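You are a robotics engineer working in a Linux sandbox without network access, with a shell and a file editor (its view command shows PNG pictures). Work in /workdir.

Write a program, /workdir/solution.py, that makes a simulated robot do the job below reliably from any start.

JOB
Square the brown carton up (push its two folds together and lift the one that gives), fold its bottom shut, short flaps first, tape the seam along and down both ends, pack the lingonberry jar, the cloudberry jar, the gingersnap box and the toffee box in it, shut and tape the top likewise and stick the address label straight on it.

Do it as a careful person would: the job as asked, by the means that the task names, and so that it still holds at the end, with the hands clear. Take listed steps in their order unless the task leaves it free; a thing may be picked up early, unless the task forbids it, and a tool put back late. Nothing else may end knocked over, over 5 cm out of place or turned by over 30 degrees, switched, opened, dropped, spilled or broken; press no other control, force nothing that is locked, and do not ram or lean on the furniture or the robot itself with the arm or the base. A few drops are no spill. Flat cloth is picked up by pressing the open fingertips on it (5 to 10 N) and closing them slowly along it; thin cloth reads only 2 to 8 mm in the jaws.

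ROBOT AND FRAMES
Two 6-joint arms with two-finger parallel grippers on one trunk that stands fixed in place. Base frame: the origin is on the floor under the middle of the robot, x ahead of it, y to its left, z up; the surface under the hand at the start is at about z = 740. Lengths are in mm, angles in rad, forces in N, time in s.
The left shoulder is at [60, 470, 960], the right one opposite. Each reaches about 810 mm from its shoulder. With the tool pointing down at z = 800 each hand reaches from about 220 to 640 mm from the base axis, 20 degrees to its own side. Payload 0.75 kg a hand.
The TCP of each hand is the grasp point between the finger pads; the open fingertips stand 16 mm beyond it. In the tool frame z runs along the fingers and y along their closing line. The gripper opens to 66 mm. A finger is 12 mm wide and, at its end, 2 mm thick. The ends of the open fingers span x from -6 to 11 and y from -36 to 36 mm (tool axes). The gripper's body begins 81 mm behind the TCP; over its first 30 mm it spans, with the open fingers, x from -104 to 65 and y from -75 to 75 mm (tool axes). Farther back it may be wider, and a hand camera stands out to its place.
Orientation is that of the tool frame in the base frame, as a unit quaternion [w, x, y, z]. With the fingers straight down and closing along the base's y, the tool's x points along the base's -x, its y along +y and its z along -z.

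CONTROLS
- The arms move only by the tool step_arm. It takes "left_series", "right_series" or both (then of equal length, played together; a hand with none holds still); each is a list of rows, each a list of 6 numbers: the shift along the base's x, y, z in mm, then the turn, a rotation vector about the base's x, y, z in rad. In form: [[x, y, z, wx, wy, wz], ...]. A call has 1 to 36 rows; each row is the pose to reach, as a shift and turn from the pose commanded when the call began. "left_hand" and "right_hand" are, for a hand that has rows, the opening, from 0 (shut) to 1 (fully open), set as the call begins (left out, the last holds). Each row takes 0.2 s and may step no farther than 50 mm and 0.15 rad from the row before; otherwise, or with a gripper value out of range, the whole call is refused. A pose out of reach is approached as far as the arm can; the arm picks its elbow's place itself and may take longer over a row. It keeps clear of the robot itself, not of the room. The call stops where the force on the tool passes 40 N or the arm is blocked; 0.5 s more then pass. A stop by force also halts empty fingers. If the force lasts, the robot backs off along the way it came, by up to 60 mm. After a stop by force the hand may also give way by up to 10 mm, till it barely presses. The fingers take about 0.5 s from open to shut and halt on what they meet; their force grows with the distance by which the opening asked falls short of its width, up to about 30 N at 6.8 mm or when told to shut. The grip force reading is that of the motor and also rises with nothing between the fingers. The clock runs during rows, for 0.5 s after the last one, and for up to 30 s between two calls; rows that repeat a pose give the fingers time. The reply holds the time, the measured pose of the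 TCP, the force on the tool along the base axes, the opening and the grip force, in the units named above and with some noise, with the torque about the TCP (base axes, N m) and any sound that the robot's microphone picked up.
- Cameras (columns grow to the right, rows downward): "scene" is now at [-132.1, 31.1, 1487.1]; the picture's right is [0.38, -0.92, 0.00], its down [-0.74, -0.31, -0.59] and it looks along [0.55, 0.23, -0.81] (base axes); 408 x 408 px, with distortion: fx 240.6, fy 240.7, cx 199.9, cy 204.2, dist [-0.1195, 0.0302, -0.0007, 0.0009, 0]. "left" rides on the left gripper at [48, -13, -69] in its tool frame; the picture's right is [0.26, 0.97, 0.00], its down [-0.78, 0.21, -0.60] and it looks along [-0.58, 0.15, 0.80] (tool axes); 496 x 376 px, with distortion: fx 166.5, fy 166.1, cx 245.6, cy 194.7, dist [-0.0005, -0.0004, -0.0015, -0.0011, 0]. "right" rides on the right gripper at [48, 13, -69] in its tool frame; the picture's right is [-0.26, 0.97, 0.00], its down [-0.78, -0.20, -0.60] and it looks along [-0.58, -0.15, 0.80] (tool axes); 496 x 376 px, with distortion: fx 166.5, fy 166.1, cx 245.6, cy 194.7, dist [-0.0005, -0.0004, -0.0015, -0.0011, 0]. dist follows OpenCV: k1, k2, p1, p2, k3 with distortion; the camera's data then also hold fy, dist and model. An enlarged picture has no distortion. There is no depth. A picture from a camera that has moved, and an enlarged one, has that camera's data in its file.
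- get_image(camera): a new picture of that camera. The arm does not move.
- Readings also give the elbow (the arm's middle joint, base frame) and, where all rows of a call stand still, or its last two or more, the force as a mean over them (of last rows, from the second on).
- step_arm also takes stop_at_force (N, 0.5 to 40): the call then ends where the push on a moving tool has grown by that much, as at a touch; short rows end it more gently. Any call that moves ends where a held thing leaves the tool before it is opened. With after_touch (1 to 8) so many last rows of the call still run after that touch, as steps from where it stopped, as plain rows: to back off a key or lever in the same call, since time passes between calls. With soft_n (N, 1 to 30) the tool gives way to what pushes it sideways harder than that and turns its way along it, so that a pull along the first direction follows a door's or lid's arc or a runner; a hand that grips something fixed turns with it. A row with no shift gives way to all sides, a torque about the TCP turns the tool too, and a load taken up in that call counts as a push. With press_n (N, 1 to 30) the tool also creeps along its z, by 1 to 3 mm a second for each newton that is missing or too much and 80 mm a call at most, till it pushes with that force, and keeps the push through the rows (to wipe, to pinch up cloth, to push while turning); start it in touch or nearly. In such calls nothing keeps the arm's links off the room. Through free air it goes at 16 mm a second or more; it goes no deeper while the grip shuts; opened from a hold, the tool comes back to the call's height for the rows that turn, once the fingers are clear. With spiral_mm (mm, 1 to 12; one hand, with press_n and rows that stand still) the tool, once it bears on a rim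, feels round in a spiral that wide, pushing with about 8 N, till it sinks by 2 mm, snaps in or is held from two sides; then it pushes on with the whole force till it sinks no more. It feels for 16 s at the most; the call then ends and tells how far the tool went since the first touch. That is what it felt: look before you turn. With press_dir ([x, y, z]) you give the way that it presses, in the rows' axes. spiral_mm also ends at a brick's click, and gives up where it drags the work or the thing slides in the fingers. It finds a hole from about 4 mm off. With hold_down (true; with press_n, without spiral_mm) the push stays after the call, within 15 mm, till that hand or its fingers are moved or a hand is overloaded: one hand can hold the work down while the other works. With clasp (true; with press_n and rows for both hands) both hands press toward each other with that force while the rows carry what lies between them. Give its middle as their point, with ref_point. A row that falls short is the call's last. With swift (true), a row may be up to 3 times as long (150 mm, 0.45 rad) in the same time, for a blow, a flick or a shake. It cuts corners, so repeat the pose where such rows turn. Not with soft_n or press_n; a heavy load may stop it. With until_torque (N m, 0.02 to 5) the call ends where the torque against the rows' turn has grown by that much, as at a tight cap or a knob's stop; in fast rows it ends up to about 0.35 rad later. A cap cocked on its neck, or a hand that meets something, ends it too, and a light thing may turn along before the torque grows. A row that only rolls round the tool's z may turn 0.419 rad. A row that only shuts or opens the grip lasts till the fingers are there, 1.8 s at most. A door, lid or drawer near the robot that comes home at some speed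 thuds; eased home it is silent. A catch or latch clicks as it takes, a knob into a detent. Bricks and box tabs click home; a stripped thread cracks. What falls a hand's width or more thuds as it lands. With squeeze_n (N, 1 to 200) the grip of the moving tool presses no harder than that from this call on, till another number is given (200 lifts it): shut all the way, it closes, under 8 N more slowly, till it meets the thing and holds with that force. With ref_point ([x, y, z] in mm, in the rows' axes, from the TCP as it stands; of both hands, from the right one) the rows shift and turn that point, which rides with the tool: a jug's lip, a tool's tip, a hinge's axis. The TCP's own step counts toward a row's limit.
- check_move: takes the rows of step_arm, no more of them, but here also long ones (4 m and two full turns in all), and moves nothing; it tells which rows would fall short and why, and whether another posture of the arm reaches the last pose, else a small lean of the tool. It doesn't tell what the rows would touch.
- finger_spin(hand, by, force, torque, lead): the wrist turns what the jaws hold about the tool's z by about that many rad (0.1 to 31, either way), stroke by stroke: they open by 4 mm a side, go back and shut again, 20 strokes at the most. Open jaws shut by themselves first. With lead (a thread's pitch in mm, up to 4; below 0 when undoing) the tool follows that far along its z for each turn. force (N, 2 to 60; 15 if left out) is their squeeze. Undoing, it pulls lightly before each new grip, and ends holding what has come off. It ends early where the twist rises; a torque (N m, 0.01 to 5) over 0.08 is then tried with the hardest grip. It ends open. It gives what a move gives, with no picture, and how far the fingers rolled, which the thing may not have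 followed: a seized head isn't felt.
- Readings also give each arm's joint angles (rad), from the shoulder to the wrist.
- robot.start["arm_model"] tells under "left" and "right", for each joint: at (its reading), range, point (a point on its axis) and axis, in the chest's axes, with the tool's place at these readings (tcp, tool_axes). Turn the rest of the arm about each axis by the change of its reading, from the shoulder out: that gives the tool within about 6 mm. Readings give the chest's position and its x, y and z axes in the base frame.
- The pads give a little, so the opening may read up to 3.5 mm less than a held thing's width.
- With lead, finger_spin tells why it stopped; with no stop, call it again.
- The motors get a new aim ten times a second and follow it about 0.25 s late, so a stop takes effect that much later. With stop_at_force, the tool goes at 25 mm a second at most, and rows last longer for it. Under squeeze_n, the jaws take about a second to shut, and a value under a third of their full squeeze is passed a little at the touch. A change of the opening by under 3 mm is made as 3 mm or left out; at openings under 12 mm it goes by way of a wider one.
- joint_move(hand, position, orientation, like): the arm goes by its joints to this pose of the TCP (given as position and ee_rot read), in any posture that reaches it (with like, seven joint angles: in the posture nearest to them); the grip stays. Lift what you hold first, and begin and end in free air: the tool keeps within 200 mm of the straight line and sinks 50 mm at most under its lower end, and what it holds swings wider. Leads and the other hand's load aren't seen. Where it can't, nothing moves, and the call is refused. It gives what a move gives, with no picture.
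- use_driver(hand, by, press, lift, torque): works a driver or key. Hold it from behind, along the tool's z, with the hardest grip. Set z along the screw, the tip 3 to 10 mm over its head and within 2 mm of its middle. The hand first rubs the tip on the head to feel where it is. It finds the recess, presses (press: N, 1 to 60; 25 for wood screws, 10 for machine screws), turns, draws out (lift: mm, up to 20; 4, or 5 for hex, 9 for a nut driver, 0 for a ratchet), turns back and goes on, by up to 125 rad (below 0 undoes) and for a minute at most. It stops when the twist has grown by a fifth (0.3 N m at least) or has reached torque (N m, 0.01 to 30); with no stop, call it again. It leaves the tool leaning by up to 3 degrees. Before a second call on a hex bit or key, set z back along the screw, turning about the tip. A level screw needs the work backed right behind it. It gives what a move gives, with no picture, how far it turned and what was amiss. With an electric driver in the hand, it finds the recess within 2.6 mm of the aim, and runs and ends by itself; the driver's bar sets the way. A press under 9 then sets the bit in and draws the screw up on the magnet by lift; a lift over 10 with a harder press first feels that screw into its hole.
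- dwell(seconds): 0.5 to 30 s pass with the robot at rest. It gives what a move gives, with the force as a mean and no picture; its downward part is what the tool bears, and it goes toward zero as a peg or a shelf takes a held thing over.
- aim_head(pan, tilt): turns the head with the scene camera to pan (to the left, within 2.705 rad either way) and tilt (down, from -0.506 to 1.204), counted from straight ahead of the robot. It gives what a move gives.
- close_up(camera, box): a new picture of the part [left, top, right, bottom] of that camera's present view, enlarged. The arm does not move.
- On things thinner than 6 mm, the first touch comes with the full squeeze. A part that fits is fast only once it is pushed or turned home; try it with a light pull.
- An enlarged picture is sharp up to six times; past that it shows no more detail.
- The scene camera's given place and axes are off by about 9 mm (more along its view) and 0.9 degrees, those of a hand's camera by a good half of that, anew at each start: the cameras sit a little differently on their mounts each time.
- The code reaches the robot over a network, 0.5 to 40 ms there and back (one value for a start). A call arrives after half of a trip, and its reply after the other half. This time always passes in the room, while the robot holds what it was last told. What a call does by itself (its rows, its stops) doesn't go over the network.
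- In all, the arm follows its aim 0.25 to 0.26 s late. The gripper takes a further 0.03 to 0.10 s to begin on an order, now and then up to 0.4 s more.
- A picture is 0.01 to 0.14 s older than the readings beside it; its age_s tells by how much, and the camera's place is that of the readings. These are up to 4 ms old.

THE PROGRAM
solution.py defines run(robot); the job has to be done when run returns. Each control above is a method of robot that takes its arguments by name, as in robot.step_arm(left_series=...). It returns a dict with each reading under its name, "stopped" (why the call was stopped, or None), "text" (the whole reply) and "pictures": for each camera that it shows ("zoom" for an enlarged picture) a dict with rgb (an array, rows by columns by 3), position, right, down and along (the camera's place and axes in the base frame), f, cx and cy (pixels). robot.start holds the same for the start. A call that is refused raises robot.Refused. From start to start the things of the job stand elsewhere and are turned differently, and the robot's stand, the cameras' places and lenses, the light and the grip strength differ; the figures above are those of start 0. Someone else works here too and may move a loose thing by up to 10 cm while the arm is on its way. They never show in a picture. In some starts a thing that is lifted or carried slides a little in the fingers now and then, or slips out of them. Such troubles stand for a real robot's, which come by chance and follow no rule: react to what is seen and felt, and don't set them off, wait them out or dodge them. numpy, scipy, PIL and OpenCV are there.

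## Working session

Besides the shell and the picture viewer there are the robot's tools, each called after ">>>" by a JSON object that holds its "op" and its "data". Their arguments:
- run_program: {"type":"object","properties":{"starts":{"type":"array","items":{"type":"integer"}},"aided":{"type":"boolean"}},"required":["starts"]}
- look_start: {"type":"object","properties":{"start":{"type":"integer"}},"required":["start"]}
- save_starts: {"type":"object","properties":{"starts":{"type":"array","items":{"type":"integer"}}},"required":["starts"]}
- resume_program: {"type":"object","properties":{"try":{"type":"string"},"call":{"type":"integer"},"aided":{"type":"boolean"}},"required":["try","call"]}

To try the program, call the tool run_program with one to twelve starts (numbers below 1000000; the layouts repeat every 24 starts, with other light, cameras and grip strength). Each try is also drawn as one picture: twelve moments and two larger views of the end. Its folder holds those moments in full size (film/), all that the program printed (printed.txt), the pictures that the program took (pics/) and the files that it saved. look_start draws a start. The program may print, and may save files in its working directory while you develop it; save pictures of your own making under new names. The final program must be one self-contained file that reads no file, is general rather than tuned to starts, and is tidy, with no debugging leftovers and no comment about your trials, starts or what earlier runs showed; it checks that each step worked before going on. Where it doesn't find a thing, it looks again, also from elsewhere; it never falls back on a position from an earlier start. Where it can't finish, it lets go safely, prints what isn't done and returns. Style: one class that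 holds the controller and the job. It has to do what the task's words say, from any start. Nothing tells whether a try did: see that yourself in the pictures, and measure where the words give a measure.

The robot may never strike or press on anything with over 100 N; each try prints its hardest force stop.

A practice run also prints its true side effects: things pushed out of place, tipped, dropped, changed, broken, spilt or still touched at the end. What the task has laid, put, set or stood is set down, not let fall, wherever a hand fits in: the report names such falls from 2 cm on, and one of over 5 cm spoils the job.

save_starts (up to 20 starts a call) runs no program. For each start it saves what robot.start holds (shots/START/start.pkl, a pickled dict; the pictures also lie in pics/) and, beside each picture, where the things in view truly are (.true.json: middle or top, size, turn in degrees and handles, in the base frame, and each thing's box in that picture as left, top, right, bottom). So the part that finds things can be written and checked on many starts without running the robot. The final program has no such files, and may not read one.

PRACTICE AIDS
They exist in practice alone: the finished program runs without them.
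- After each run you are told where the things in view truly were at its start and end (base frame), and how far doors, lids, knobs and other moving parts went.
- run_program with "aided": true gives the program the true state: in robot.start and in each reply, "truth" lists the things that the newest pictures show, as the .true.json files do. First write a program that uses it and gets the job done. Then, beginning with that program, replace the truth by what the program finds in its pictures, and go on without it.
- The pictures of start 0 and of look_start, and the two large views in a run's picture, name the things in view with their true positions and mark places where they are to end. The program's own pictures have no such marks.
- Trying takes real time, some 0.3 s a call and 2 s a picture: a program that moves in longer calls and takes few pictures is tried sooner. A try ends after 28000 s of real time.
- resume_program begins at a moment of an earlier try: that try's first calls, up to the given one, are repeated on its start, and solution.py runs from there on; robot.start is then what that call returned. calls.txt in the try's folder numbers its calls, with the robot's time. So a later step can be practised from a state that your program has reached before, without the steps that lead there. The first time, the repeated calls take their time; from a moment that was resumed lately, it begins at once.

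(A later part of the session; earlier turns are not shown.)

```bash
cd /workdir/dev; cat c4_shape.py
```

```text
CARD = 3.5
SIZES = dict(zip(ITEMS, (vec(85, 50, 40), vec(70, 45, 35), vec(52, 52, 66), vec(52, 52, 66))))
SIDES = ('near', 'right', 'far', 'left')
END = 103.5                                 # from the carton's middle to the outside of an end wall
BOTTOM_UP, UPRIGHT = 175.0, 108.0           # height of the shut end above the table
ROLLER, ROLLER_RADIUS = vec(141.5, -50.5, 0), 12.0
FIRST, LAST = 154.0, -172.0                 # where the roller begins and ends on the carton's outline
SPLAYED = vec(-58, 0, -58, 0)                # where the flaps rest while the carton is packed
TAPING = {'left': 1, 'right': -1}           # the sides to which the wrists are bent
GUN_HEIGHT = 29.0                           # of its middle plane when it lies on its side
GUN = [block((-153, -29, -18), (-14, -7, 18)), block((-14, -16, -27), (94, 33, 29)), block((16, -46, -27), (64, 63, 29)),
       block((-2, -34, -27), (82, 51, 29)), block((70, -45, -29), (135, -20, 29)), block((128, -63, -29), (154, -26, 29))]
GUN_PINCH = (vec(-38, -18, -4), tool(180))  # the hand on the handle, its camera toward the nose
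GUN_GRASP = relative(GUN_PINCH, (np.zeros(3), np.eye(3)))


def lying_carton(x, y, yaw, lean=90.0, shut=False):
    """The carton on a long wall whose middle is at x, y; its `upper` end faces the robot."""
    floor = (vec(x, y, TABLE), rz(yaw))
    return {'floor': floor, 'frame': within(floor, (vec(70 * cos(lean), 0, CARD + 70 * sin(lean)), rx(90))), 'lean': lean,
            'upper': np.zeros(4), 'lower': np.full(4, 90.0 * shut), 'top': None}


def yaw_of(frame):
    return bearing(frame[1][:, 0])


def squared(flat):
    return lying_carton(*flat['floor'][0][:2], yaw_of(flat['floor']))


def item_boxes(name, frame):
    x, y, z = SIZES[name] / 2
    if 'jar' in name:
        return placed(frame, [(np.zeros(3), rz(a), vec(x, 0.42 * y, z)) for a in (0, 45, 90, 135)])
    return placed(frame, [block((-x, -y, -z), (x, y, z))])


def standing_carton(x, y, yaw, top, upper=(0, 0, 0, 0), lean=90.0):
    floor = (vec(x, y, TABLE), rz(yaw))
    return {'floor': floor, 'frame': raised(floor, top - 54), 'lean': lean, 'upper': vec(*upper),
            'lower': np.full(4, 90.0 * (top == UPRIGHT)), 'top': top}


def carton_panels(carton):
    """Walls and flaps as boxes, by side and part."""
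    slant = 70 * vec(cos(carton['lean']), sin(carton['lean']), 0)
    panels = {}
    for k, side in enumerate(SIDES):
        long, way = k % 2 == 0, 1 if k in (1, 2) else -1
        half, height = (100, 50.5) if long else (70, 47.0)
        wall = within(carton['frame'], (way * (slant if long else vec(100, 0, 0)),
                                        rz(180 * (k // 2) + (0 if long else carton['lean']))))
        panels[side, 'wall'] = placed(wall, [block((-half, -CARD, -height), (half, 0, height))])[0]
        for part, way in (('upper', 1), ('lower', -1)):
            hinge = within(wall, (way * height * UP, rx(-way * carton[part][k])))
            panels[side, part] = placed(hinge, [block((2.5 - half, -CARD, 0), (half - 2.5, 0, 70 * way))])[0]
    return panels


def carton_boxes(carton, *without):
    """The carton's panels, but for the upper flaps of the sides named."""
    return [b for (side, part), b in carton_panels(carton).items() if part != 'upper' or side not in without]


def on_floor(carton, poses):
    """A list of {hand: pose} in the carton's floor frame as a path for each hand."""
    return {h: [within(carton['floor'], p[h]) for p in poses] for h in poses[0]}


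def lifted(poses, by):
    return {h: raised(p, by) for h, p in poses.items()}


def facing(hand, dip, skew=0.0, roll=0.0):
    """Tool axes, in the carton's floor frame, of a hand that points at the carton from its own end."""
    return tool(90 + 90 * SIDE[hand] + skew, dip, roll)


def carried(carton, goal, lift):
    """The carton's frames on the way to a goal frame, with its lowest edge `lift` above the table."""
    corners = (skin(carton_boxes(carton), 500) - carton['frame'][0]) @ carton['frame'][1]
    frames = [between(carton['frame'], goal, part) for part in np.linspace(0, 1, 9)]
    return [carton['frame'], *[(vec(*p[:2], TABLE + lift - (corners @ r[2]).min()), r) for p, r in frames], goal]


def outline(top, way):
    """The roller's middle, and the outward normal, `way` mm from the middle of the seam, over the edge and down the end."""
    flat, radius = END - 6, ROLLER_RADIUS + 5
    angle = np.clip((abs(way) - flat) / radius, 0, math.pi / 2)
    normal = vec(np.sign(way) * math.sin(angle), 0, math.cos(angle))
    down = max(0.0, abs(way) - flat - radius * math.pi / 2)
    return vec(np.clip(way, -flat, flat), 0, top - 5 - down) + radius * normal, normal


def leading(axes, normal, spots):
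    """Of the tool's spots the one that first meets a face with this normal."""
    return min(spots, key=lambda s: normal @ axes @ vec(*s))


def span(frames, carton):
    """Points on the carton at each of its frames."""
    points = (skin(carton_boxes(carton), 45) - carton['frame'][0]) @ carton['frame'][1]
    return np.array([p + points @ r.T for p, r in frames])


class Moves:
    # ------------------------------------------------- the hands at the carton
    # Poses are in the carton's floor frame: x along it to the right, y away from the robot, z up from the table.

    @staticmethod
    def at_fold(hand, lean, squeeze, shove, across, dip):
        """The left fingertips stop the left fold, and the right ones push the right fold up along its arc, while both
        shove the carton to the right. Past square, it rocks up on its right lower edge between them."""
        middle = vec(np.interp(lean, (30, 80), (0, shove)), across, 0)
        if lean <= 88 and hand == 'left':
            dip = np.interp(lean, (30, 80), (dip, 42))
            stop = middle + vec(min(0, 1.3 * squeeze) - np.interp(lean, (45, 88), (97, 102)) - 17 * sin(dip), 0, 0.5)
            return reaching(stop, facing(hand, dip), (11, 0, TIP))
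        if lean <= 88:
            fold = middle + vec(100 + 140 * cos(lean) - squeeze, 0, 4 + 140 * sin(lean))
            return reaching(fold, facing(hand, np.interp(lean, (10, 30), (dip, 55))), (-6, 0, TIP))
        rock = np.interp(lean, (108, 150), (0, 34))
        along, out = (vec(cos(a), 0, sin(a)) for a in (lean - rock, lean - rock + 90))
        if hand == 'left':
            point, dip = 200 * vec(-cos(rock), 0, sin(rock)) + 11 * along + 0.5 * out, np.interp(lean, (90, 112, 150), (42, 37, 15))
        else:
            point, dip = np.interp(lean, (115, 135), (140, 130)) * along + 3 * out, 55
        return reaching(middle + vec(100, 0, 4) + point, facing(hand, dip), (-6, 0, TIP))

    @staticmethod
    def on_flat(hand, x, dip, skew):
        return reaching(vec(x, 0, 9), facing(hand, dip, skew), (11, 0, TIP))

    @staticmethod
    def at_short_flap(hand, top, angle, skew):
        """The upper finger of the open hand on a short flap; the lower one stays outside the wall."""
        dip, radius = np.interp(angle, (90, 135, 145), (58, 66, 70)), np.interp(angle, (90, 105), (52, 50))
        side = SIDE[hand]
        axes = facing(hand, dip, skew, 90 * side)
        normal = vec(side * cos(angle), 0, sin(angle))
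        point = vec(side * (100 - radius * sin(angle)), 0, top - 7 + radius * cos(angle)) + CARD * normal
        return reaching(point, axes, leading(axes, normal, [(2.5, y * np.sign(axes[2, 1]), TIP) for y in (33, 35)]))

    @staticmethod
    def at_long_flap(hand, top, angle, radius, side, skew, dip, inside=False):
        """The shut hand on the near flap (side -1) or on the far one."""
        axes = facing(hand, dip, skew * side * SIDE[hand])
        normal = vec(0, side * cos(angle), sin(angle))
        point = vec(SIDE[hand] * np.interp(angle, (45, 80), (0, 8)), side * (70 - radius * sin(angle)), top - CARD + radius * cos(angle))
        corners = [(x, y, TIP) for x in (-6, 11) for y in (-3, 3)]
        if inside:
            return reaching(point, axes, leading(axes, -normal, corners))
        return reaching(point + CARD * normal, axes, leading(axes, normal, corners))

    @staticmethod
    def on_top(top, height, x, y, skew, dip):
        """The open left hand on the shut flaps."""
        return reaching(vec(x, y, top + height), facing('left', dip, skew), (11, 0, TIP))

    @staticmethod
    def at_seam(grasp, top, way, lean, off=0.0, y=0.0):
        """The right hand with the gun's roller `off` the carton's outline; at lean 0 the gun's nose points down."""
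        middle, normal = outline(top, way)
        axes = np.column_stack([(sin(lean), 0, -cos(lean)), (cos(lean), 0, sin(lean)), (0, -1, 0)])
        return carrier((middle + off * normal + vec(0, y, 0) - axes @ ROLLER, axes), grasp)

    @staticmethod
    def at_end_wall(hand, squeeze, roll, tilt):
        """In the carton's own frame: the fingertips on an end wall, near the shut bottom."""
        side = SIDE[hand]
        axes = facing(hand, 0, 0, -side * roll) @ ry(tilt)
        return reaching(vec(side * (END - squeeze), -48, 24), axes, leading(axes, vec(side, 0, 0), [(-6, 0, TIP), (11, 0, TIP)]))

    # ------------------------------------------------------------ the variants

    @staticmethod
    def ways_of_each(carton, keys, poses):
        """For each hand its variants: poses(hand, *key) in the carton's floor frame, entered from above."""
        def ways(hand):
            for key in keys[hand]:
                path = [within(carton['floor'], p) for p in poses(hand, *key)]
                yield key, [raised(path[0], 55), *path]
        return {h: ways(h) for h in keys}

    def drag_ways(self, carton, goal):
        """Fingertips press on the flat carton and drag it; it takes both hands to turn it."""
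        frames = [relative(carton['floor'], between(carton['floor'], goal['floor'], t)) for t in np.linspace(0, 1, 5)]
        spots = {'left': -40, 'right': 160} if abs(yaw_of(frames[-1])) > 1 else {'right': 80}
        keys = {h: [(x, d, s) for d in (70, 55, 45) for s in (0, 25, 50, -25)] for h, x in spots.items()}
        return self.ways_of_each(carton, keys, lambda h, *key: [within(f, self.on_flat(h, *key)) for f in frames])

    def square_ways(self, carton, shove):
        keys = {'left': [(a, d) for d in (62, 72, 52) for a in (0, -20, 20, -35, 35)], 'right': [(a, d) for d in (55, 68) for a in (0, -20, 20)]}
        stations = ((2, -10), (10, 8), (30, 5), (80, 2), (110, 0), (130, 0), (148, 0))
        return self.ways_of_each(carton, keys, lambda h, *key: [self.at_fold(h, *s, shove, *key) for s in stations])

    def short_flap_ways(self, carton):
        return self.ways_of_each(carton, dict.fromkeys(HANDS, ((0,), (12,), (-12,), (-22,))),
                                 lambda h, skew: [self.at_short_flap(h, carton['top'], a, skew) for a in (-25, 30, 90, 135, 160)])

    def long_flap_ways(self, carton, splay=False):
        """Each hand takes one long flap, to fold it in or to bend it out of the way."""
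        def poses(hand, side, *key):
            start = min(0, carton['upper'][1 + side]) - 22
            arc = [(a, 55) for a in (20, -30, -70, -110)] if splay else [(start, 88), (start, 58), (0, 55), (45, 55), (95, 42)]
            return [self.at_long_flap(hand, carton['top'], *station, side, *key, splay) for station in arc]
        return tuple(self.ways_of_each(carton, {h: [(way * SIDE[h], s, d) for d in (50, 60) for s in (25, 12, 0, -12)] for h in HANDS}, poses)
                     for way in (1, -1))

    def first_end_ways(self, carton, grasp):
        top = carton['top']
        for lean in (-45, -30, -15):
            gun = [self.at_seam(grasp, top, *p) for p in ((FIRST, lean, 25), (FIRST, lean), (124, lean), (95, -15), (25, -5))]
            for hold in ((-12, 0, 0, 45), (-12, 0, 0, 37), (-12, 0, 15, 37)):
                yield (lean, hold), on_floor(carton, [{'left': self.on_top(top, 0, *hold), 'right': g} for g in gun])

    def last_end_way(self, carton, grasp, avoid):
        """The room, the gun's lean and the left hand's hold for the left end, where the arms cross."""
        top, walls, gun = carton['top'], carton_boxes(carton), placed(grasp, GUN)
        holds = list(itertools.product((10, -30), (0, 35), (-10, 15, -30, 35, -50), (45, 55, 35, 65)))
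        poses = [within(carton['floor'], self.on_top(top, -6, *hold)) for hold in holds]
        left, reach = inverse('left', *map(np.array, zip(*poses)), TAPING['left'])
        reach = np.minimum(reach, self.clearance('left', left, avoid, walls, 66, []) - 4) + 10
        best = (-np.inf, None, None)
        for lean in (65, 75, 56, 85, 48):
            path = [within(carton['floor'], self.at_seam(grasp, top, *p)) for p in ((-125, lean, 12), (LAST + 12, lean, 12), (LAST, lean))]
            right, room = inverse('right', *map(np.array, zip(*path)), TAPING['right'])
            room = min(room.min(), self.clearance('right', right, avoid, walls, 22, gun).min()) - 6 * (lean < 50)
            if room > best[0]:
                apart = self.clearance('left', left, [], self.arm_boxes('right', right[1], 22, gun), 66, []) - 4
                rooms = np.minimum(np.minimum(apart, reach), room)
                k = np.argmax(rooms + 0.05 * np.minimum(apart, 50))
                best = max(best, (rooms[k], lean, holds[k]), key=lambda b: b[0])
        return best

    def pinch_ways(self, carton, goal):
        """A hand pinches a flap and carries the carton to its goal."""
        frames = carried(carton, goal['frame'], 12)
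        panels = carton_panels(carton)
        pinches = [(h, 2, 0, facing(h, dip)) for h in HANDS[::-1] for dip in (70, 55, 85)]
        if carton['top'] is None:
            pinches = [(h, 2 - SIDE[h], across * SIDE[h], rx(-90) @ tool(90, dip)) for h in HANDS[::-1]
                       for dip, across in ((48, -13), (35, 5), (25, 25))] + pinches
        for key, (hand, k, across, axes) in enumerate(pinches):
            pinch = within(relative(carton['frame'], panels[SIDES[k], 'upper']), (vec(across, 0, 18), rz(-90 * k) @ axes))
            path = [within(f, pinch) for f in frames]
            yield key, {hand: [backed(path[0], 46), *path, raised(path[-1], 50)]}

    def roll_over_ways(self, carton, goal):
        """The hands clasp the carton by its ends and roll it away from the robot onto its side."""
        frames = carried(carton, (goal['frame'][0], goal['frame'][1] @ rx(180)), 10)

        def ways(hand):
            for key in [(roll, tilt) for tilt in (0, 12, -12, 24, -24) for roll in (60, 90, 30)]:
                loose = self.at_end_wall(hand, -22, *key)
                path = [within(frames[0], loose), *[within(f, self.at_end_wall(hand, 0, *key)) for f in frames], within(frames[-1], loose)]
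                yield key, [raised(path[0], 40), *path, raised(path[-1], 40)]
        return {h: ways(h) for h in HANDS}

    @staticmethod
    def gun_ways(gun, grasp=GUN_GRASP):
        """The right hand takes the lying gun by its handle and rolls it up on its tape, so that it can't swivel."""
        for skew in (0, -6, 6, -12, 12):
            for way in (-1, 1):
                skewed = relative((np.zeros(3), rz(-skew)), grasp)
                path = [carrier((vec(*gun[0][:2], TABLE + (63 if way < 0 else 50) * sin(a) + GUN_HEIGHT * cos(a)), gun[1] @ rx(-way * a)),
                                grasp if a else skewed) for a in (0, 15, 30, 45, 58)]
                yield (skew, way), {'right': [raised(path[0], 70), *path, raised(path[-1], 130)]}

    @staticmethod
    def item_grasp(name, dip):
        """The tool's pose in an item's frame."""
        return vec(0, 0, SIZES[name][2] / 2 - (12 if 'jar' in name else 11)), tool(0, dip)

    def item_ways(self, hand, name, frame, dips):
        """Down onto an item, or onto its place, from above."""
        toward = bearing(frame[0] - shoulder_of(hand))
        yaws = toward + np.arange(0, 360, 30) if 'jar' in name else yaw_of(frame) + vec(0, 180)
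        for dip in dips:
            for yaw in sorted(yaws, key=lambda a: abs(wrap(a - toward))):
                pose = within((frame[0], rz(yaw)), self.item_grasp(name, dip))
                yield dip, {hand: [raised(pose, 75), pose]}

    def packing_ways(self, name, dips=(78, 85, 70, 62)):
        """The jars go in the middle, and the boxes at the ends, where the hand has to lean inward with them."""
        half, end = SIZES[name] / 2, 1 - 2 * (ITEMS.index(name) % 2)
        for dip, heading in itertools.product(dips, (90, -90)):
            if 'jar' in name:
                frames = [(vec(0, y * end, 5 + half[2]), rz(heading)) for y in (32, 30)]
            else:
                frames = [within((vec(x * end, y * np.sign(heading), 8), ry(-lean * end)), (vec(end * half[1], 0, half[2]), rz(heading)))
                          for x, lean in ((42, 22), (39, 22), (41, 26), (38, 18)) for y in (60 - half[0], 50 - half[0])]
            for frame in frames:
                frame = within(self.carton['floor'], frame)
                pose = within(frame, self.item_grasp(name, dip))
                yield (dip, frame), {'right': [raised(pose, 185), raised(pose, 60), pose]}

    # -------------------------------------------------------------- the places

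    def foot_room(self, carton, frames, without=()):
        """How far the carton keeps from other things at these frames."""
        return gaps(span(frames, carton), self.obstacles('carton', *without)).min()

    @staticmethod
    def best_of(candidates, tests, enough):
        """The first candidate that has enough room in all tests, else the one with the most: its room and itself."""
        best = (-12.0, None)
        for candidate in candidates:
            room = np.inf
            for test in tests:
                room = min(room, test(candidate, best[0] + 1))
                if room <= best[0] + 1.5:
                    break
            else:
                best = (room, candidate)
                if room >= enough:
                    break
        return best

    def room_for(self, ways, opening, beat, without=(), **options):
        return self.choose(ways, self.obstacles('carton', *without), [], 12, beat, openings=dict.fromkeys(HANDS, opening), **options)[0]

    def standing_place(self, lying, top, beat=-12.0):
        """Where a lying carton can be stood up."""
        x, y = lying['floor'][0][:2]
        yaw = yaw_of(lying['floor'])
        places = (standing_carton(u, v, w, top) for w in (yaw, -90) for v in (y, y + 40, y - 40) for u in (330, 300, 360, 275))
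        return self.best_of(places, [lambda c, b: self.foot_room(lying, carried(lying, c['frame'], 12)[1:]) + 5,
                                     lambda c, b: self.room_for(self.pinch_ways(lying, c), 30, max(b, beat))], 10)

    def squaring_place(self, flat):
        """The nearest place where there is room to square the flat carton up and stand it up, and how far to shove it."""
        x, y = within(flat['floor'], (vec(70, 0, 0), np.eye(3)))[0][:2]
        yaw = yaw_of(flat['floor'])
        moves = sorted(itertools.product(range(370, 481, 20), range(-160, 161, 20), {-90, -80, -70, -100, yaw}),
                       key=lambda m: math.hypot(m[0] - x, m[1], 2 * (m[2] - yaw)))
        places = itertools.chain([flat], (lying_carton(u - 70 * cos(w), y + v - 70 * sin(w), w, flat['lean']) for u, v, w in moves))
        least = min(self.foot_room(flat, [flat['frame']]) - 1, 8)
        places = (c for c in places if self.foot_room(flat, [between(flat['frame'], c['frame'], t) for t in (0.3, 0.6, 1)]) >= least)
        return self.best_of(((c, shove) for c in places for shove in (45, 0, 80)), [
            lambda c, b: self.room_for(self.square_ways(*c), 66, b),
            lambda c, b: np.inf if c[0] is flat else self.room_for(self.drag_ways(flat, c[0]), 66, b),
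            lambda c, b: self.standing_place(squared(c[0]), BOTTOM_UP, b)[0]], 6)

    def lying_place(self, carton, beat=-12.0):
        """Where the carton, its bottom taped, can be rolled over and then stood up."""
        y = carton['floor'][0][1]
        places = (lying_carton(u, y + v, w, shut=True) for w in (-85, -70) for v in (-30, 0, -70) for u in (420, 445, 400, 470))
        return self.best_of(places, [
            lambda c, b: self.foot_room(carton, carried(carton, (c['frame'][0], c['frame'][1] @ rx(180)), 10)[1:]) + 5,
            lambda c, b: self.room_for(self.roll_over_ways(carton, c), 26, max(b, beat)),
            lambda c, b: self.standing_place(c, UPRIGHT, max(b, beat))[0]], 10)

    def working_place(self, top):
        """Where the hands have room to shut and tape the carton."""
        gone = ITEMS if top == UPRIGHT else ()
        free = self.obstacles('carton', 'gun', *gone)
        grips = {'left': 66, 'right': 22}
        shut = lambda c: {**c, 'upper': np.full(4, 90.0)}
        tests = [lambda c, b: self.foot_room(c, [c['frame']]) + 5,
                 lambda c, b: self.last_end_way(shut(c), GUN_GRASP, free)[0],
                 lambda c, b: self.room_for(self.short_flap_ways(c), 66, b, gone) + 5,
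                 lambda c, b: self.room_for(self.long_flap_ways(c), 0, b, gone) + 5,
                 lambda c, b: self.choose(self.first_end_ways(shut(c), GUN_GRASP), free, carton_boxes(shut(c)), 20, b, openings=grips,
                                          held={'right': placed(GUN_GRASP, GUN)}, bends=TAPING)[0]]
        if top == BOTTOM_UP:
            tests.append(lambda c, b: self.lying_place(shut(c), b - 5)[0] + 5)
        else:
            tests += [lambda c, b: self.room_for(self.long_flap_ways(c, True), 0, b - 5) + 5,
                      lambda c, b: self.room_for(self.long_flap_ways({**c, 'upper': SPLAYED}), 0, b - 5, gone) + 5]
        spots = sorted(itertools.product(range(300, 441, 20), range(-240, -19, 20), (-45, -55, -65, -75)),
                       key=lambda s: math.hypot(s[0] - 350, s[1] + 100, 4 * (s[2] + 60)))
        return self.best_of((standing_carton(*s, top) for s in spots), tests, 15)

    def packing_way(self, name, dips=(78, 85, 70, 62)):
        sides = [b for (_, part), b in carton_panels(self.carton).items() if part != 'lower']
        avoid, best = self.obstacles('carton', name) + sides, (-np.inf,)
        for dip in dips:
            held = placed(relative(self.item_grasp(name, dip), (np.zeros(3), np.eye(3))), [block(-SIZES[name] / 2, SIZES[name] / 2)])
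            found = self.choose(self.packing_ways(name, [dip]), avoid, [], 6, openings={'right': SIZES[name][1] + 8},
                                held={'right': [] if 'jar' in name else held}, bends={'right': 1})
            best = max(best, found, key=lambda f: f[0])
        return best

    def item_room(self, hand, name, frame, dips, beat=-np.inf):
        return self.choose(self.item_ways(hand, name, frame, dips), self.obstacles(name), [], 8, beat,
                           openings={hand: min(66, SIZES[name][1] + 16)}, bends={hand: 1})

    def passing_place(self, name, dip):
        """Where the left hand can set an item down for the right hand to take it at this dip."""
        start, half = self.items[name], SIZES[name] / 2
        dips = [d for d in (75, 60, 48) if self.item_room('left', name, start, [d], 0)[0] > 1]
        others = self.obstacles(name, 'preserve board')

        def places():
            for x, y in sorted(itertools.product(range(240, 481, 20), range(-220, 161, 20)), key=lambda p: math.hypot(p[0] - 300, p[1])):
                for yaw in (0,) if 'jar' in name else (-90, -65, -115, -40):
                    points = vec(x, y, TABLE + 4) + skin([block(-half * (1, 1, 0), half * (1, 1, 0))], 30) @ rz(yaw).T
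                    board = gaps(points[:, None], self.world['preserve board'])
                    if board.min() > 10 or gaps((points[:, None] + vec(x, y, TABLE + 4)) / 2, self.world['preserve board']).max() < -3.9:
                        level = TABLE + (0 if board.min() > 10 else 8)
                        if gaps((points + 15 * UP)[None], others)[0] > 18:
                            yield vec(x, y, level + half[2]), rz(yaw)

        room, place = self.best_of(places(), [lambda f, b: self.item_room('right', name, f, [dip], b)[0],
                                              lambda f, b: self.item_room('left', name, f, dips, b)[0]], 8)
        return room, place, dips
```

```bash
cd /workdir/dev; cat c5_job.py; cat dev.py; cat f1.py go.sh mk.py lg.sh
```

```text
class Job:
    # ----------------------------------------------------------------- steps

    def set_carton(self, carton):
        self.carton = carton
        self.world['carton'] = carton_boxes(carton)

    def pick(self, what, ways, grips, touch=(), without=(), **options):
        """The way with the most room for a step: its key, its paths and the postures in which it begins."""
        grips = grips if isinstance(grips, dict) else dict.fromkeys(HANDS, grips)
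        room, key, paths, tracks = self.choose(ways, self.obstacles('carton', *without), list(touch), openings=grips, **options)
        print(what, key, round(room))
        if room < -8:
            raise Failed(f'there is no room to {what}')
        return key, paths, {h: t[0] for h, t in tracks.items()}

    def begin(self, starts, opening):
        """Bring hands to where a step begins; a hand that has no part in it waits aside."""
        self.park(*[h for h in HANDS if h not in starts])
        self.travel(starts, dict.fromkeys(starts, opening))

    def work(self, poses, **options):
        """Follow poses that are given in the carton's floor frame."""
        return self.follow(on_floor(self.carton, poses), **options)

    def rise(self, hands, by, **options):
        return self.follow({h: [raised(self.aimed(h), by)] for h in hands}, **{'stride': 12, **options})

    def drag(self, goal):
        _, paths, starts = self.pick('drag the carton', self.drag_ways(self.carton, goal), 66)
        self.begin(starts, 66)
        pressed = {h: [raised(pose, 3 * SIDE[h] - 11) for pose in path[1:]] for h, path in paths.items()}
        self.follow({h: [raised(path[1], 15)] for h, path in paths.items()})
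        self.follow(pressed, stride=7)
        self.rise(paths, 65)
        self.set_carton(goal)
        self.park(*paths)
        self.see_carton()

    def square_up(self):
        room, (place, shove) = self.squaring_place(self.carton)
        print('squaring place', round(room), place['floor'][0], yaw_of(place['floor']), shove)
        if place is not self.carton:
            self.drag(place)
        keys, _, starts = self.pick('square the carton up', self.square_ways(self.carton, shove), 66)

        def at(*stations):
            return [{h: self.at_fold(h, lean, squeeze, shove, *keys[h]) for h in HANDS} for lean, squeeze in stations]

        self.begin(starts, 66)
        self.work([lifted(at((2, -10))[0], 12)])
        self.settle(*HANDS)
        self.work(at((2, -10), (2, 12)), stride=5)
        self.work(at((10, 18), (20, 12), (35, 7), (48, 4), (60, 2), (70, 2), (80, 2), (88, 0)), stride=6)
        self.probe('upright')
        self.work(at(*[(lean, 0) for lean in (95, 102, 110, 120, 130, 140, 148)]), stride=6)
        self.probe('over')
        self.work(at(*[(lean, 0) for lean in (135, 120, 105, 89)]), stride=8)
        self.work([{h: (p + vec(SIDE[h] * 14, 0, 6), r) for h, (p, r) in at((88, 0))[0].items()}])
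        shoved = within(self.carton['floor'], (vec(shove, 0, 0), np.eye(3)))
        home = squared(self.carton)
        self.set_carton(squared({'floor': shoved}))
        self.park('left')
        if shove:
            p, r = at((88, 0))[0]['right']
            self.work([{'right': (p + vec(x, 0, z), r)} for x, z in ((14, -60), (-shove, -60), (14 - shove, -60), (20 - shove, 10))], stride=10)
            self.set_carton(home)
        self.park('right')
        self.see_carton()

    def carry(self, goal):
        _, paths, starts = self.pick('carry the carton', self.pinch_ways(self.carton, goal), 30)
        (hand, path), = paths.items()
        self.begin(starts, 30)
        self.settle(hand)
        self.follow({hand: path[1:2]}, stride=8)
        self.grip({hand: 0})
        self.follow({hand: path[2:-2]}, stride=15)
        self.follow({hand: path[-2:-1]}, stride=4)
        self.grip({hand: 30})
        self.follow({hand: path[-1:]}, stride=12)
        self.set_carton(goal)
        self.park(hand)
        self.see_carton()

    def stand_up(self, top):
        room, goal = self.working_place(top)
        print('working place', round(room), goal['floor'][0], yaw_of(goal['floor']))
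        if min(self.foot_room(self.carton, carried(self.carton, goal['frame'], 12)[1:]),
               self.room_for(self.pinch_ways(self.carton, goal), 30, 0)) < 6:
            self.carry(self.standing_place(self.carton, top)[1])
        self.carry(goal)

    def fold_short_flaps(self):
        top = self.carton['top']
        keys, _, starts = self.pick('fold the short flaps', self.short_flap_ways(self.carton), 66)

        def at(*angles):
            return [{h: self.at_short_flap(h, top, a, *keys[h]) for h in HANDS} for a in angles]

        self.begin(starts, 66)
        self.work(at(-25))
        self.work(at(*range(-15, 121, 15)), stride=10)
        self.work(at(135, 145, 155, 163) if top == BOTTOM_UP else at(130, 138), stride=4)
        self.call('dwell', seconds=6)
        self.work(at(125, 105, 80, 50), stride=12)
        self.rise(HANDS, 50)
        self.carton['upper'][[1, 3]] = 90
        self.see_carton()

    def fold_long_flaps(self):
        top = self.carton['top']
        keys, paths, starts = self.pick('fold the long flaps', self.long_flap_ways(self.carton), 0)

        def at(*stations):
            return [{h: self.at_long_flap(h, top, *station, *keys[h]) for h in HANDS} for station in stations]

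        self.begin(starts, 0)
        self.follow({h: p[1:3] for h, p in paths.items()}, stride=12)
        self.work(at(*[(a, 55) for a in (-55, -40, -20, -5, 10, 25, 45) if a > max(self.carton['upper'][[0, 2]]) - 15],
                     (60, 50), (75, 45), (90, 42), (95, 42)), stride=8)
        self.call('dwell', seconds=5)
        self.work(at((70, 45), (45, 50), (30, 55)), stride=12)
        self.rise(HANDS, 50)
        self.carton['upper'][[0, 2]] = 50
        self.set_carton(self.carton)
        self.park(*HANDS)
        self.see_carton()

    def splay(self):
        top = self.carton['top']
        keys, _, starts = self.pick('bend the long flaps out', self.long_flap_ways(self.carton, True), 0)

        def at(*angles):
            return [{h: self.at_long_flap(h, top, a, 55, *keys[h], True) for h in HANDS} for a in angles]

        self.begin(starts, 0)
        self.work(at(20, *range(0, -111, -22)), stride=8)
        self.call('dwell', seconds=4)
        self.work(at(-85, -60, -35), stride=10)
        self.rise(HANDS, 60)
        self.set_carton({**self.carton, 'upper': SPLAYED.copy()})
        self.park(*HANDS)
        self.see_carton()

    def take_gun(self):
        self.see_gun()
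        _, paths, starts = self.pick('take the tape gun', self.gun_ways(self.gun), 45, without=('gun',), bends={'right': 1}, enough=5)
        path = paths['right']
        self.begin(starts, 45)
        self.follow({'right': [raised(path[1], 35)]})
        self.settle('right')
        self.follow({'right': path[1:2]}, stride=10)
        self.grip({'right': 0}, 5)
        del self.world['gun']
        self.follow({'right': path[2:-1]}, stride=10, swing=0.06)
        self.grasp, self.held['right'] = GUN_GRASP, placed(GUN_GRASP, GUN)
        self.opening['right'] = 22
        self.follow({'right': path[-1:]}, stride=12)

    def put_gun_back(self):
        self.see_grasp()
        grasp, held = self.grasp, self.held['right']
        self.grasp, self.held['right'] = None, []
        ways = ((key, {'right': paths['right'][::-1]}) for key, paths in self.gun_ways(self.gun, grasp))
        _, paths, starts = self.pick('put the tape gun back', ways, 45, bends={'right': 1}, enough=5)
        self.grasp, self.held['right'] = grasp, held
        path = paths['right']
        self.travel(starts, pace=0.6)
        self.see_grasp()
        self.follow({'right': path[1:2]}, stride=10)
        self.grasp, self.held['right'] = None, []
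        self.follow({'right': path[2:-1]}, stride=8, swing=0.06)
        self.grip({'right': 45}, 4)
        self.follow({'right': path[-1:]}, stride=12)
        self.world['gun'] = placed(self.gun, GUN)
        self.park('right')
        self.see_gun()

    def roller(self):
        """The roller's middle in the carton's floor frame, as the arm's readings have it."""
        return relative(self.carton['floor'], within(within(self.pose('right'), self.grasp), (ROLLER, np.eye(3))))[0]

    def guide(self, *stations, **options):
        """Take the roller through stations (way, lean, off), and note how far it strays from the seam."""
        self.work([{'right': self.at_seam(self.grasp, self.carton['top'], *s, y=self.steer)} for s in stations], **options)
        self.steer = np.clip(self.steer - 0.8 * self.roller()[1], -16, 16)

    def stick(self, way, lean):
        """Press the roller on till the tape is heard to take; gives the depth of the push."""
        self.guide((way, lean, 8), stride=10, rest=1)
        middle, normal = outline(self.carton['top'], way)
        for off in np.arange(0, -30, -3):
            self.guide((way, lean, off), stride=3, rest=1)
            push = (self.roller() - middle) @ normal - off
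            print('   stick', off, round(push, 1), self.heard())
            if 'rip' in self.heard() or push > 16:
                return off - 2
        raise Failed('the tape does not take')

    def hold_down(self, hold, clear):
        top = self.carton['top']
        above = within(self.carton['floor'], self.on_top(top, clear + 20, *hold))
        self.travel({'left': self.posture('left', above)}, {'left': 66})
        self.work([{'left': self.on_top(top, z, *hold)} for z in (clear, -24)], stride=9)

    def let_go(self):
        self.rise(['left'], 50, stride=9)
        self.set_carton({**self.carton, 'upper': np.full(4, 90.0)})
        self.park('left')

    def tape(self):
        shut = {**self.carton, 'upper': np.full(4, 90.0)}
        (lean, hold), _, starts = self.pick('tape the right end', self.first_end_ways(shut, self.grasp), {'left': 66, 'right': 22},
                                            carton_boxes(shut), bends=TAPING)
        self.travel({'right': starts['right']}, pace=0.6)
        self.hold_down(hold, 45)
        self.see_carton()
        self.see_grasp()
        self.steer = 0.0
        off = self.stick(FIRST, lean); self.gun_rep('stuck')
        self.guide((122, lean, off), stride=6); self.gun_rep('wall')
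        self.guide((122, lean, 12), (110, 0.7 * lean, 18), (90, -15, 18), stride=8)
        off = self.stick(90, -15); self.gun_rep('top')
        for way in (60, 25):
            self.guide((way, -5, off), stride=8)
        self.gun_rep('way')
        self.let_go()
        for way in (-15, -55, -98):
            self.guide((way, 15, off), stride=8)
        self.gun_rep('way')
        self.see_carton()
        room, lean, hold = self.last_end_way(self.carton, self.grasp, self.obstacles('carton'))
        print('last end', room, lean, hold)
        self.steer = 0.0
        self.guide((-98, 20, 11), (-111, 35, 12), (-125, lean, 12), (LAST + 12, lean, 12), stride=7); self.gun_rep('hover')
        self.hold_down(hold, 10); self.dump('held%d' % self.carton['top'])
        off = self.stick(LAST + 12, lean); self.gun_rep('stuck')
        self.guide((LAST, lean, off), stride=6); self.gun_rep('down')
        self.guide((LAST, lean, 16), stride=5)
        self.let_go()
        self.rise(['right'], 150, stride=10); self.gun_rep('up')

    def shut_end(self):
        self.fold_short_flaps()
        self.fold_long_flaps(); self.dump('folded%d' % self.carton['top'])
        self.take_gun()
        self.tape(); self.dump('taped%d' % self.carton['top'])
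        self.put_gun_back()
        self.see_carton()

    def roll_over(self):
        room, goal = self.lying_place(self.carton)
        keys, paths, starts = self.pick('turn the carton over', self.roll_over_ways(self.carton, goal), 26)
        self.begin(starts, 26)
        self.follow({h: p[1:2] for h, p in paths.items()})
        self.settle(*HANDS)
        frames = carried(self.carton, (goal['frame'][0], goal['frame'][1] @ rx(180)), 10)
        clasped = {h: [within(f, self.at_end_wall(h, 7, *keys[h])) for f in frames] for h in HANDS}
        self.follow({h: p[:1] for h, p in clasped.items()}, stride=4, rest=1); self.probe('clasp')
        self.follow({h: p[1:-1] for h, p in clasped.items()}, stride=8, swing=0.06); self.probe('rolled')
        self.follow({h: p[-1:] for h, p in clasped.items()}, stride=3); self.probe('down')
        self.follow({h: p[-2:] for h, p in paths.items()}, stride=6)
        self.set_carton(goal)
        self.park(*HANDS)
        self.see_carton()

    def take_item(self, hand, name, dips):
        """Gives the dip at which the hand holds it."""
        room, dip, paths, tracks = self.item_room(hand, name, self.items[name], dips)
        print('take', name, hand, dip, round(room))
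        above, on = paths[hand]
        self.begin({hand: tracks[hand][0]}, min(66, SIZES[name][1] + 16))
        self.follow({hand: [raised(on, 35)]})
        self.settle(hand)
        self.follow({hand: [on]}, stride=8)
        self.grip({hand: 0}, 6, squeeze_n=20 if 'jar' in name else 9)
        self.opening[hand] = SIZES[name][1]
        del self.world[name]
        self.follow({hand: [above]}, stride=10); self.show(hand)
        self.held[hand] = placed(relative(self.item_grasp(name, dip), (np.zeros(3), np.eye(3))), [block(-SIZES[name] / 2, SIZES[name] / 2)])
        return dip

    def set_item(self, hand, name, frame, path, start):
        self.travel({hand: start}, pace=0.8)
        self.follow({hand: path[1:-1] + [raised(path[-1], 12)]}, stride=12)
        self.settle(hand)
        self.follow({hand: path[-1:]}, stride=4); self.probe('set'); self.show(hand)
        self.grip({hand: SIZES[name][1] + 10}, 4, squeeze_n=200)
        self.held[hand] = []
        self.follow({hand: path[-2::-1]}, stride=10)
        self.items[name] = frame[0], rz(yaw_of(frame))
        self.world[name] = item_boxes(name, self.items[name])

    def pack(self):
        for name in ITEMS:
            self.see_items()
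            room, (dip, frame), paths, tracks = self.packing_way(name)
            print('pack', name, dip, round(room))
            if self.item_room('right', name, self.items[name], [dip])[0] < 5:
                room, place, dips = self.passing_place(name, dip)
                print('pass', round(room), place[0], yaw_of(place), dips)
                dips = [self.item_room('left', name, place, dips)[1]]
                self.take_item('left', name, dips)
                _, _, way, track = self.item_room('left', name, place, dips)
                self.set_item('left', name, place, way['left'], track['left'][0])
                self.park('left')
                self.see_items()
            self.take_item('right', name, [dip])
            self.set_item('right', name, frame, paths['right'], tracks['right'][0])
            self.park('right')
            self.see_carton(); self.see_items(name)
import pickle, time, json, os
np.set_printoptions(precision=1, suppress=True, linewidth=170)
class Dev:
    n=0
    def call(self,name,**k):
        self.n+=1
        r=super().call(name,**k)
        if not hasattr(self,'truth'): self.truth={}
        self.take_truth(r)
        if r.get('stopped'): print('STOP',self.n,r['stopped'])
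        for l in r['text'].split('\n'):
            if not l.startswith(('time_s','left_','right_','chest','head pan','left joints','right joints','picture','truth','taken','stops so far','stopped in')) and 'times; it has' not in l and l.strip() and name!='check_move': print('  >>',self.n,l[:200])
        return r
    def take_truth(self,r):
        if r.get('truth'):
            self.fresh=set()
            for t in r['truth']:
                k=t['name'].replace('brown carton ','').replace('brown ',''); self.truth[k]=t; self.fresh.add(k)
    def free_way(self,hand,goal,*a):
        t=time.time(); w=super().free_way(hand,goal,*a)
        if getattr(self,'verbose',0) or time.time()-t>3: print('   way',hand,'%.1fs'%(time.time()-t),*[np.degrees(q).round().astype(int) for q in [self.aim[hand]]+w])
        return w
    def show(self,*hs,tag=''):
        for h in hs:
            p,R=self.pose(h)
            print(self.n,tag,h[0],'p',p,'lag',self.lag(h),'rot',np.degrees(turn_of(self.aimed(h)[1]@R.T)),'F',np.round(self.reading[h+'_ft_force']),'w',self.width(h),self.reading[h+'_gripper_force'])
    def cs(self,tag=''):
        ab=lambda k:''.join(w[:2] if i==0 else w[0].upper() for i,w in enumerate(k.split()))
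        c=self.truth.get('carton') if 'carton' in self.fresh else None
        print(self.n,tag,'%.0fs'%self.reading['time_s'],c and (c['centre'],c['yaw'],c['tilt']),' '.join('%s=%d'%(ab(k),t['now']) for k,t in sorted(self.truth.items()) if 'now' in t and k in self.fresh))
    def dump(self,name):
        pickle.dump({k:v for k,v in self.__dict__.items() if k not in('robot','reading','heard','ties','log')},open(name+'.pkl','wb')); print('saved',name,'at call',self.n)
    def snap(self,P,span=450,name=None):
        """scene close-up around a point"""
        if getattr(self,'head',None)!=tuple(self.reading['head pan, tilt']) or not hasattr(self,'ov'):
            self.ov=self.picture('scene'); self.head=tuple(self.reading['head pan, tilt'])
        v=self.corrected('scene',self.ov); u=project(v,P)[0]; r=span/2*v['f']/np.linalg.norm(P-v['position'])
        u=np.clip(u,r+1,407-r)
        z=self.corrected('scene',self.enlarged('scene',(u[0]-r,u[1]-r,u[0]+r,u[1]+r)))
        if name: cv2.imwrite('s%03d_%s.png'%(self.n,name),z['rgb'][...,::-1])
        return z

tcp=lambda tip,R:(tip-16*R[:,2],R)
def gun(roller,travel,theta,dip=0,pinch=vec(-38,-18,-7)):
    t=rz(travel)[:,0]; c,s=math.cos(math.radians(theta)),math.sin(math.radians(theta))
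    x=-c*UP-s*t; y=-c*t+s*UP; G=np.column_stack([x,y,np.cross(x,y)])
    return roller+G@(pinch-vec(141.5,-50.5,0)), G@ry(-dip)@DOWN
def gun_truth(b):
    g=b.truth['blue tape gun']
    if not g['handles']: return vec(0,0,0),np.eye(3)
    C=vec(*g['centre']); d=unit(vec(*g['handles'][0])-C); y=b.pose('right')[1][:,1]
    z=unit(np.cross(-d,y)); G=np.column_stack([-d,np.cross(z,-d),z])@rz(-math.degrees(math.atan2(18,94)))
    return C+G@vec(141.5,-50.5,0),G
def gun_show(b,tag=''):
    r,G=gun_truth(b); p,R=b.pose('right')
    print('    roller',r,'in hand',R.T@(r-p),'twist',np.degrees(turn_of(R.T@G@DOWN)),'qlag',(b.aim['right']-b.joints('right'))*1000,[ (k,v) for k,v in b.truth.items() if 'tape' in k and 'gun' not in k])
def at(point,R,local): return point-R@np.asarray(local,float),R
def cframe(b):
    c=b.truth['carton']; O=vec(*c['centre'][:2],TABLE); Rc=rz(c['yaw']); return (lambda x,y,z:O+Rc@vec(x,y,z)),c['yaw']
def cpose(b):
    """carton axes (x along the long walls, y toward the top flaps, z from front wall to back wall) and the front wall's centre"""
    T=b.truth; c=vec(*T['carton']['centre']); g=lambda k:vec(*T[k]['centre'])
    return c
def flaps(b,tag=''):
    b.picture('scene'); b.cs(tag)
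def sframe(b):
    """standing carton: W(x along, y across, z) about its middle"""
    c=b.truth['carton']; yaw=c['yaw']; t=b.truth['right wall']['now'] if 'right wall' in b.fresh else b.truth['left wall']['now']
    up=1 if c['centre'][2]>830 else -1
    O=vec(*c['centre'][:2],TABLE)+rz(yaw)@vec(70*math.cos(math.radians(t)),up*71.75,0)
    return (lambda x,y,z:O+rz(yaw)@vec(x,y,z)),yaw
def gun_grasp(b):
    b.picture('scene')
    if type(b.robot).__name__=='Mock': return getattr(b,'grasp',None) or (vec(-159,-31,111),ry(38.3)@DOWN)
    r,G=gun_truth(b); p,R=b.pose('right'); b.grasp=(R.T@(r-p),R.T@G); return b.grasp
def gun2(grasp,roller,travel,theta):
    t=rz(travel)[:,0]; c,s=math.cos(math.radians(theta)),math.sin(math.radians(theta))
    x=-c*UP-s*t; y=-c*t+s*UP; R=np.column_stack([x,y,np.cross(x,y)])@grasp[1].T
    return roller-R@grasp[0],R
def gun_rel(b,W,yaw,tag=''):
    r,G=gun_truth(b); p,R=b.pose('right'); Y=rz(yaw); T=b.truth; g=Y.T@G
    print(b.n,tag,'roller',Y.T@(r-W(0,0,0)),'phi %.0f side %.0f skew %.0f'%(math.degrees(math.atan2(g[0,0],-g[2,0])),math.degrees(math.asin(g[2,2])),math.degrees(math.asin(g[0,2]))),'inhand',R.T@(r-p),'lag',b.lag('right'),'F',np.round(Y.T@b.reading['right_ft_force']),'w',b.width('right'),'| cart',T['carton']['centre'],T['carton']['yaw'],T['carton']['tilt'],[T[k+' bottom flap']['now'] for k in('front','back')],[(k,v) for k,v in T.items() if 'tape' in k and 'gun' not in k])

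LEAF={0:(175,116,318,117),1:(241,96,385,83),2:(185,92,325,71),3:(218,71,362,50),4:(215,94,357,80),5:(216,85,357,86),6:(218,64,358,80),7:(234,104,378,84),8:(233,55,372,90),9:(215,87,357,89),10:(210,107,348,81),11:(184,105,322,122),12:(172,100,307,128),13:(255,103,395,77),14:(176,52,318,75),15:(217,113,355,96),16:(253,88,394,98),17:(215,107,355,103),18:(162,81,302,63),19:(166,85,306,104),20:(230,78,370,80),21:(250,52,395,53),22:(235,82,376,101),23:(172,65,312,78)}
class Truth:
    """perception stand-ins"""
    def mock(s): return type(s.robot).__name__=='Mock'
    def true_world(s,i):
        T=s.truth; fr=lambda t:(vec(*t['centre']),rz(t['yaw']))
        for k in ITEMS+('preserve board',):
            if k in T: h=vec(*T[k]['size'])/2; s.world[k]=placed(fr(T[k]),[block(-h,h)])
        s.items={k:fr(T[k]) for k in ITEMS}
        for k in ITEMS: s.world[k]=item_boxes(k,s.items[k])
        if 'address label' in T: s.world['feeder']=placed(fr(T['address label']),[block((-60,-35,-75),(60,85,0)),block((-38,-57,-2),(38,0,0))])
        s.gun=fr(T['blue tape gun']); s.world['gun']=placed(s.gun,GUN)
        u=LEAF[i]; p,q=vec(900-3*u[1],700-3*u[0],TABLE),vec(900-3*u[3],700-3*u[2],TABLE)
        s.world['leaflet']=placed(((p+q)/2,rz(bearing(q-p))@rx(-15)),[block((-215,0,0),(215,20,280))])
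    def true_carton(s):
        T=s.truth; c=T['carton']; yaw=c['yaw']; x,y,z=c['centre']
        t=[T[k]['now'] for k in('right wall','left wall') if k in s.fresh] or [T.get('left wall',{'now':88})['now']]; t=t[0]
        now=lambda k,e:T.get('%s %s flap'%(k,e),{'now':0})['now']
        if c['tilt']<45: return lying_carton(x,y,yaw,t)
        if c['tilt']>135:
            o=vec(x,y,0)+rz(yaw)@vec(70*cos(t),0,0); k=lying_carton(*(o-rz(yaw)@vec(70*cos(t),0,0))[:2],yaw,t,True); k['upper']=vec(*[now(a,'top') for a in('back','right','front','left')]); return k
        up=1 if z>830 else -1; o=vec(x,y,0)+rz(yaw)@vec(70*cos(t),up*71.75,0)
        if up>0: return standing_carton(o[0],o[1],yaw,BOTTOM_UP,[now(a,'bottom') for a in('front','right','back','left')],t)
        return standing_carton(o[0],o[1],yaw,UPRIGHT,[now(a,'top') for a in('back','right','front','left')],180-t)
    def record(s,tag,P,span=430):
        z=s.snap(P,span,tag); s.picture('scene') if 0 else 0
        if not s.mock(): pickle.dump(dict(tag=tag,view=z,truth={k:dict(v) for k,v in s.truth.items()},fresh=set(s.fresh),prior=getattr(s,'carton',None),q={h:s.joints(h) for h in HANDS},open={h:s.width(h) for h in HANDS},grasp=s.grasp,world=dict(s.world)),open('d%03d_%s.pkl'%(s.n,tag),'wb'))
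    def probe(s,tag):
        s.picture('scene'); s.record(tag,s.carton['frame'][0]); s.cs(tag); print('    lag',s.lag('left'),s.lag('right'))
    def see_items(s,name=None):
        s.picture('scene')
        if s.mock(): return
        for k in ITEMS:
            if k in s.fresh: t=s.truth[k]; s.items[k]=vec(*t['centre']),rz(t['yaw']); s.world[k]=item_boxes(k,s.items[k])
        if name: print('   in carton',name,name in s.fresh,relative(s.carton['floor'],s.items[name])[0],round(yaw_of(relative(s.carton['floor'],s.items[name]))),s.truth[name]['tilt'])
    def see_carton(s):
        s.picture('scene')
        if s.mock(): s.set_carton(getattr(s,'carton',None) or s.true_carton()); return
        fr=set(s.fresh); c=s.true_carton(); s.record('carton',c['frame'][0]); s.fresh=fr; s.set_carton(c); print(s.n,'%.0fs carton'%s.reading['time_s'],c['floor'][0][:2],round(bearing(c['floor'][1][:,0])),'tilt',s.truth['carton']['tilt'],'lean',c['lean'],c['upper'])
    def see_gun(s):
        s.picture('scene'); g=s.truth['blue tape gun']; s.gun=vec(*g['centre']),rz(g['yaw']); s.world['gun']=placed(s.gun,GUN); print(s.n,'gun',g['centre'],g['yaw'],g['tilt'])
    def true_grasp(s):
        s.picture('scene')
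        if s.mock(): return GUN_GRASP
        g=s.truth['blue tape gun']; C=vec(*g['centre']); d=unit(vec(*g['handles'][0])-C); p,R=s.pose('right'); y=R@GUN_GRASP[1][:,1]
        z=unit(np.cross(-d,y)); G=np.column_stack([-d,np.cross(z,-d),z])@rz(-math.degrees(math.atan2(18,94)))
        return relative((p,R),(C,G))
    def see_grasp(s):
        s.grasp=s.true_grasp(); s.held['right']=placed(s.grasp,GUN); s.show_grasp(s.grasp)
    def show_grasp(s,g,tag=''):
        print(s.n,tag,'grasp: roller',g[0]+g[1]@ROLLER,'turn',np.degrees(turn_of(g[1]@GUN_GRASP[1].T)),'q',np.degrees(s.joints('right')).round(),'w',s.width('right'))
    def gun_rep(s,tag):
        g=s.true_grasp(); fl=s.carton['floor']; loc=lambda pose,g:relative(fl,within(within(pose,g),(ROLLER,np.eye(3))))
        t,r,a=loc(s.pose('right'),g),loc(s.pose('right'),s.grasp),loc(s.aimed('right'),s.grasp); c=s.carton if s.mock() else s.true_carton()
        print(s.n,tag,'aim',a[0],'read',r[0],'true',t[0],'phi %.0f side %.0f'%(math.degrees(math.atan2(t[1][0,0],-t[1][2,0])),math.degrees(math.asin(t[1][2,2]))),'| cart',relative(fl,c['floor'])[0][:2],round(bearing(c['floor'][1][:,0])),s.truth['carton']['tilt'],c['upper'][[0,2]])
        s.log=getattr(s,'log',[])+[dict(tag=tag,aim=s.aim['right'].copy(),sent=s.sent['right'].copy(),read=s.read_joints('right'),err=s.joint_error['right'],slack=s.slack['right'].copy(),g=g,grasp=s.grasp,floor=fl,top=s.carton['top'],F=s.reading['right_ft_force'],T=s.reading['right_wrist_torque'])]
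LAYC= {0: [434.0, 280.0], 1: [506.0, 215.0], 2: [508.0, 156.0], 3: [518.0, 107.0], 4: [507.0, 249.0], 5: [534.0, 130.0], 6: [517.0, 141.0], 7: [467.0, 62.0], 8: [518.0, 76.0], 9: [484.0, 130.0], 10: [458.0, 92.0], 11: [427.0, 140.0], 12: [446.0, 340.0], 13: [504.0, 106.0], 14: [529.0, 271.0], 15: [519.0, 170.0], 16: [474.0, 16.0], 17: [446.0, 111.0], 18: [515.0, 246.0], 19: [467.0, 262.0], 20: [537.0, 179.0], 21: [592.0, 36.0], 22: [520.0, 124.0], 23: [497.0, 199.0]}
def layout_of(b): return min(LAYC,key=lambda i:np.hypot(*(vec(*LAYC[i])-b.truth['address label']['centre'][:2])))
def quiet(f):
    def run(robot):
        import contextlib,traceback,sys
        if type(robot).__name__=='Mock': return f(robot)
        out=sys.stdout
        with open('log.txt','w',buffering=1) as o, contextlib.redirect_stdout(o):
            try: f(robot); print('END')
            except Exception as e:
                tb=traceback.extract_tb(e.__traceback__); print('EXC',repr(e),[(t.name,t.lineno) for t in tb][-5:])
        print(''.join(open('log.txt').readlines()[-1:]))
    return run
def run(robot):
    b=B(robot)
    if not STATE:
        b.world={}; 
        if not b.mock(): b.calibrate()
        b.picture('scene'); b.true_world(layout_of(b)); b.see_carton(); b.dump('cal')
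    steps=[('sq',b.square_up),('st',lambda:b.stand_up(BOTTOM_UP)),('bot',b.shut_end),('roll',b.roll_over),('up',lambda:b.stand_up(UPRIGHT)),('splay',b.splay),('pack',b.pack),('top',b.shut_end)]
    names=[n for n,_ in steps]
    for n,f in steps[names.index(FROM):names.index(TO)+1]:
        t=time.process_time(); f(); b.dump(n); print('== %s done, cpu %.0f'%(n,time.process_time()-t))
#!/bin/bash
# go.sh exp.py layout from to [state]
(echo "LAYOUT=$2; FROM='$3'; TO='$4'"; cat /workdir/dev/$1) > /tmp/exp.py; cd /workdir/dev; python3 mk.py /tmp/exp.py $5
#!/usr/bin/env python3
"""mk.py exp.py [state.pkl]: builds ../solution.py for an experiment"""
import sys,glob,base64,zlib,re,py_compile
src=''.join(open(f).read() for f in sorted(glob.glob('/workdir/dev/c[0-9]*.py')))
classes=[c for c in re.findall(r'^class (\w+):',src,re.M)]
src+='\n'+open('/workdir/dev/dev.py').read()
src+='\nclass B(Truth,Dev,%s):\n    def __init__(self,robot):\n        self.truth={}; self.fresh=set(); self.init_motion(robot)\n        if STATE:\n            st=pickle.load(open(STATE,"rb")); st.pop("heard",0); self.__dict__.update(st)\n            if "aim" not in st: [(self.restart(h),self.resync(h)) for h in HANDS]\n        self.take_truth(robot.start)\n'%','.join(classes[::-1])
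src+='import base64,zlib\nSTATE=%r\n'%(__import__('os').path.abspath(sys.argv[2]) if len(sys.argv)>2 else None)
src+=open(sys.argv[1]).read()+'\nrun=quiet(run)\n'
open('/workdir/solution.py','w').write(src); py_compile.compile('/workdir/solution.py',doraise=True)
#!/bin/bash
# lg.sh [start] [pattern to drop]: log of the newest run
d=$(ls -d /workdir/runs/*_start${1:-*} | tail -1); echo $d; grep -v "^left \(30\|None\)\|^right \(30\|None\)" $d/log.txt | cut -c1-${W:-190}
```

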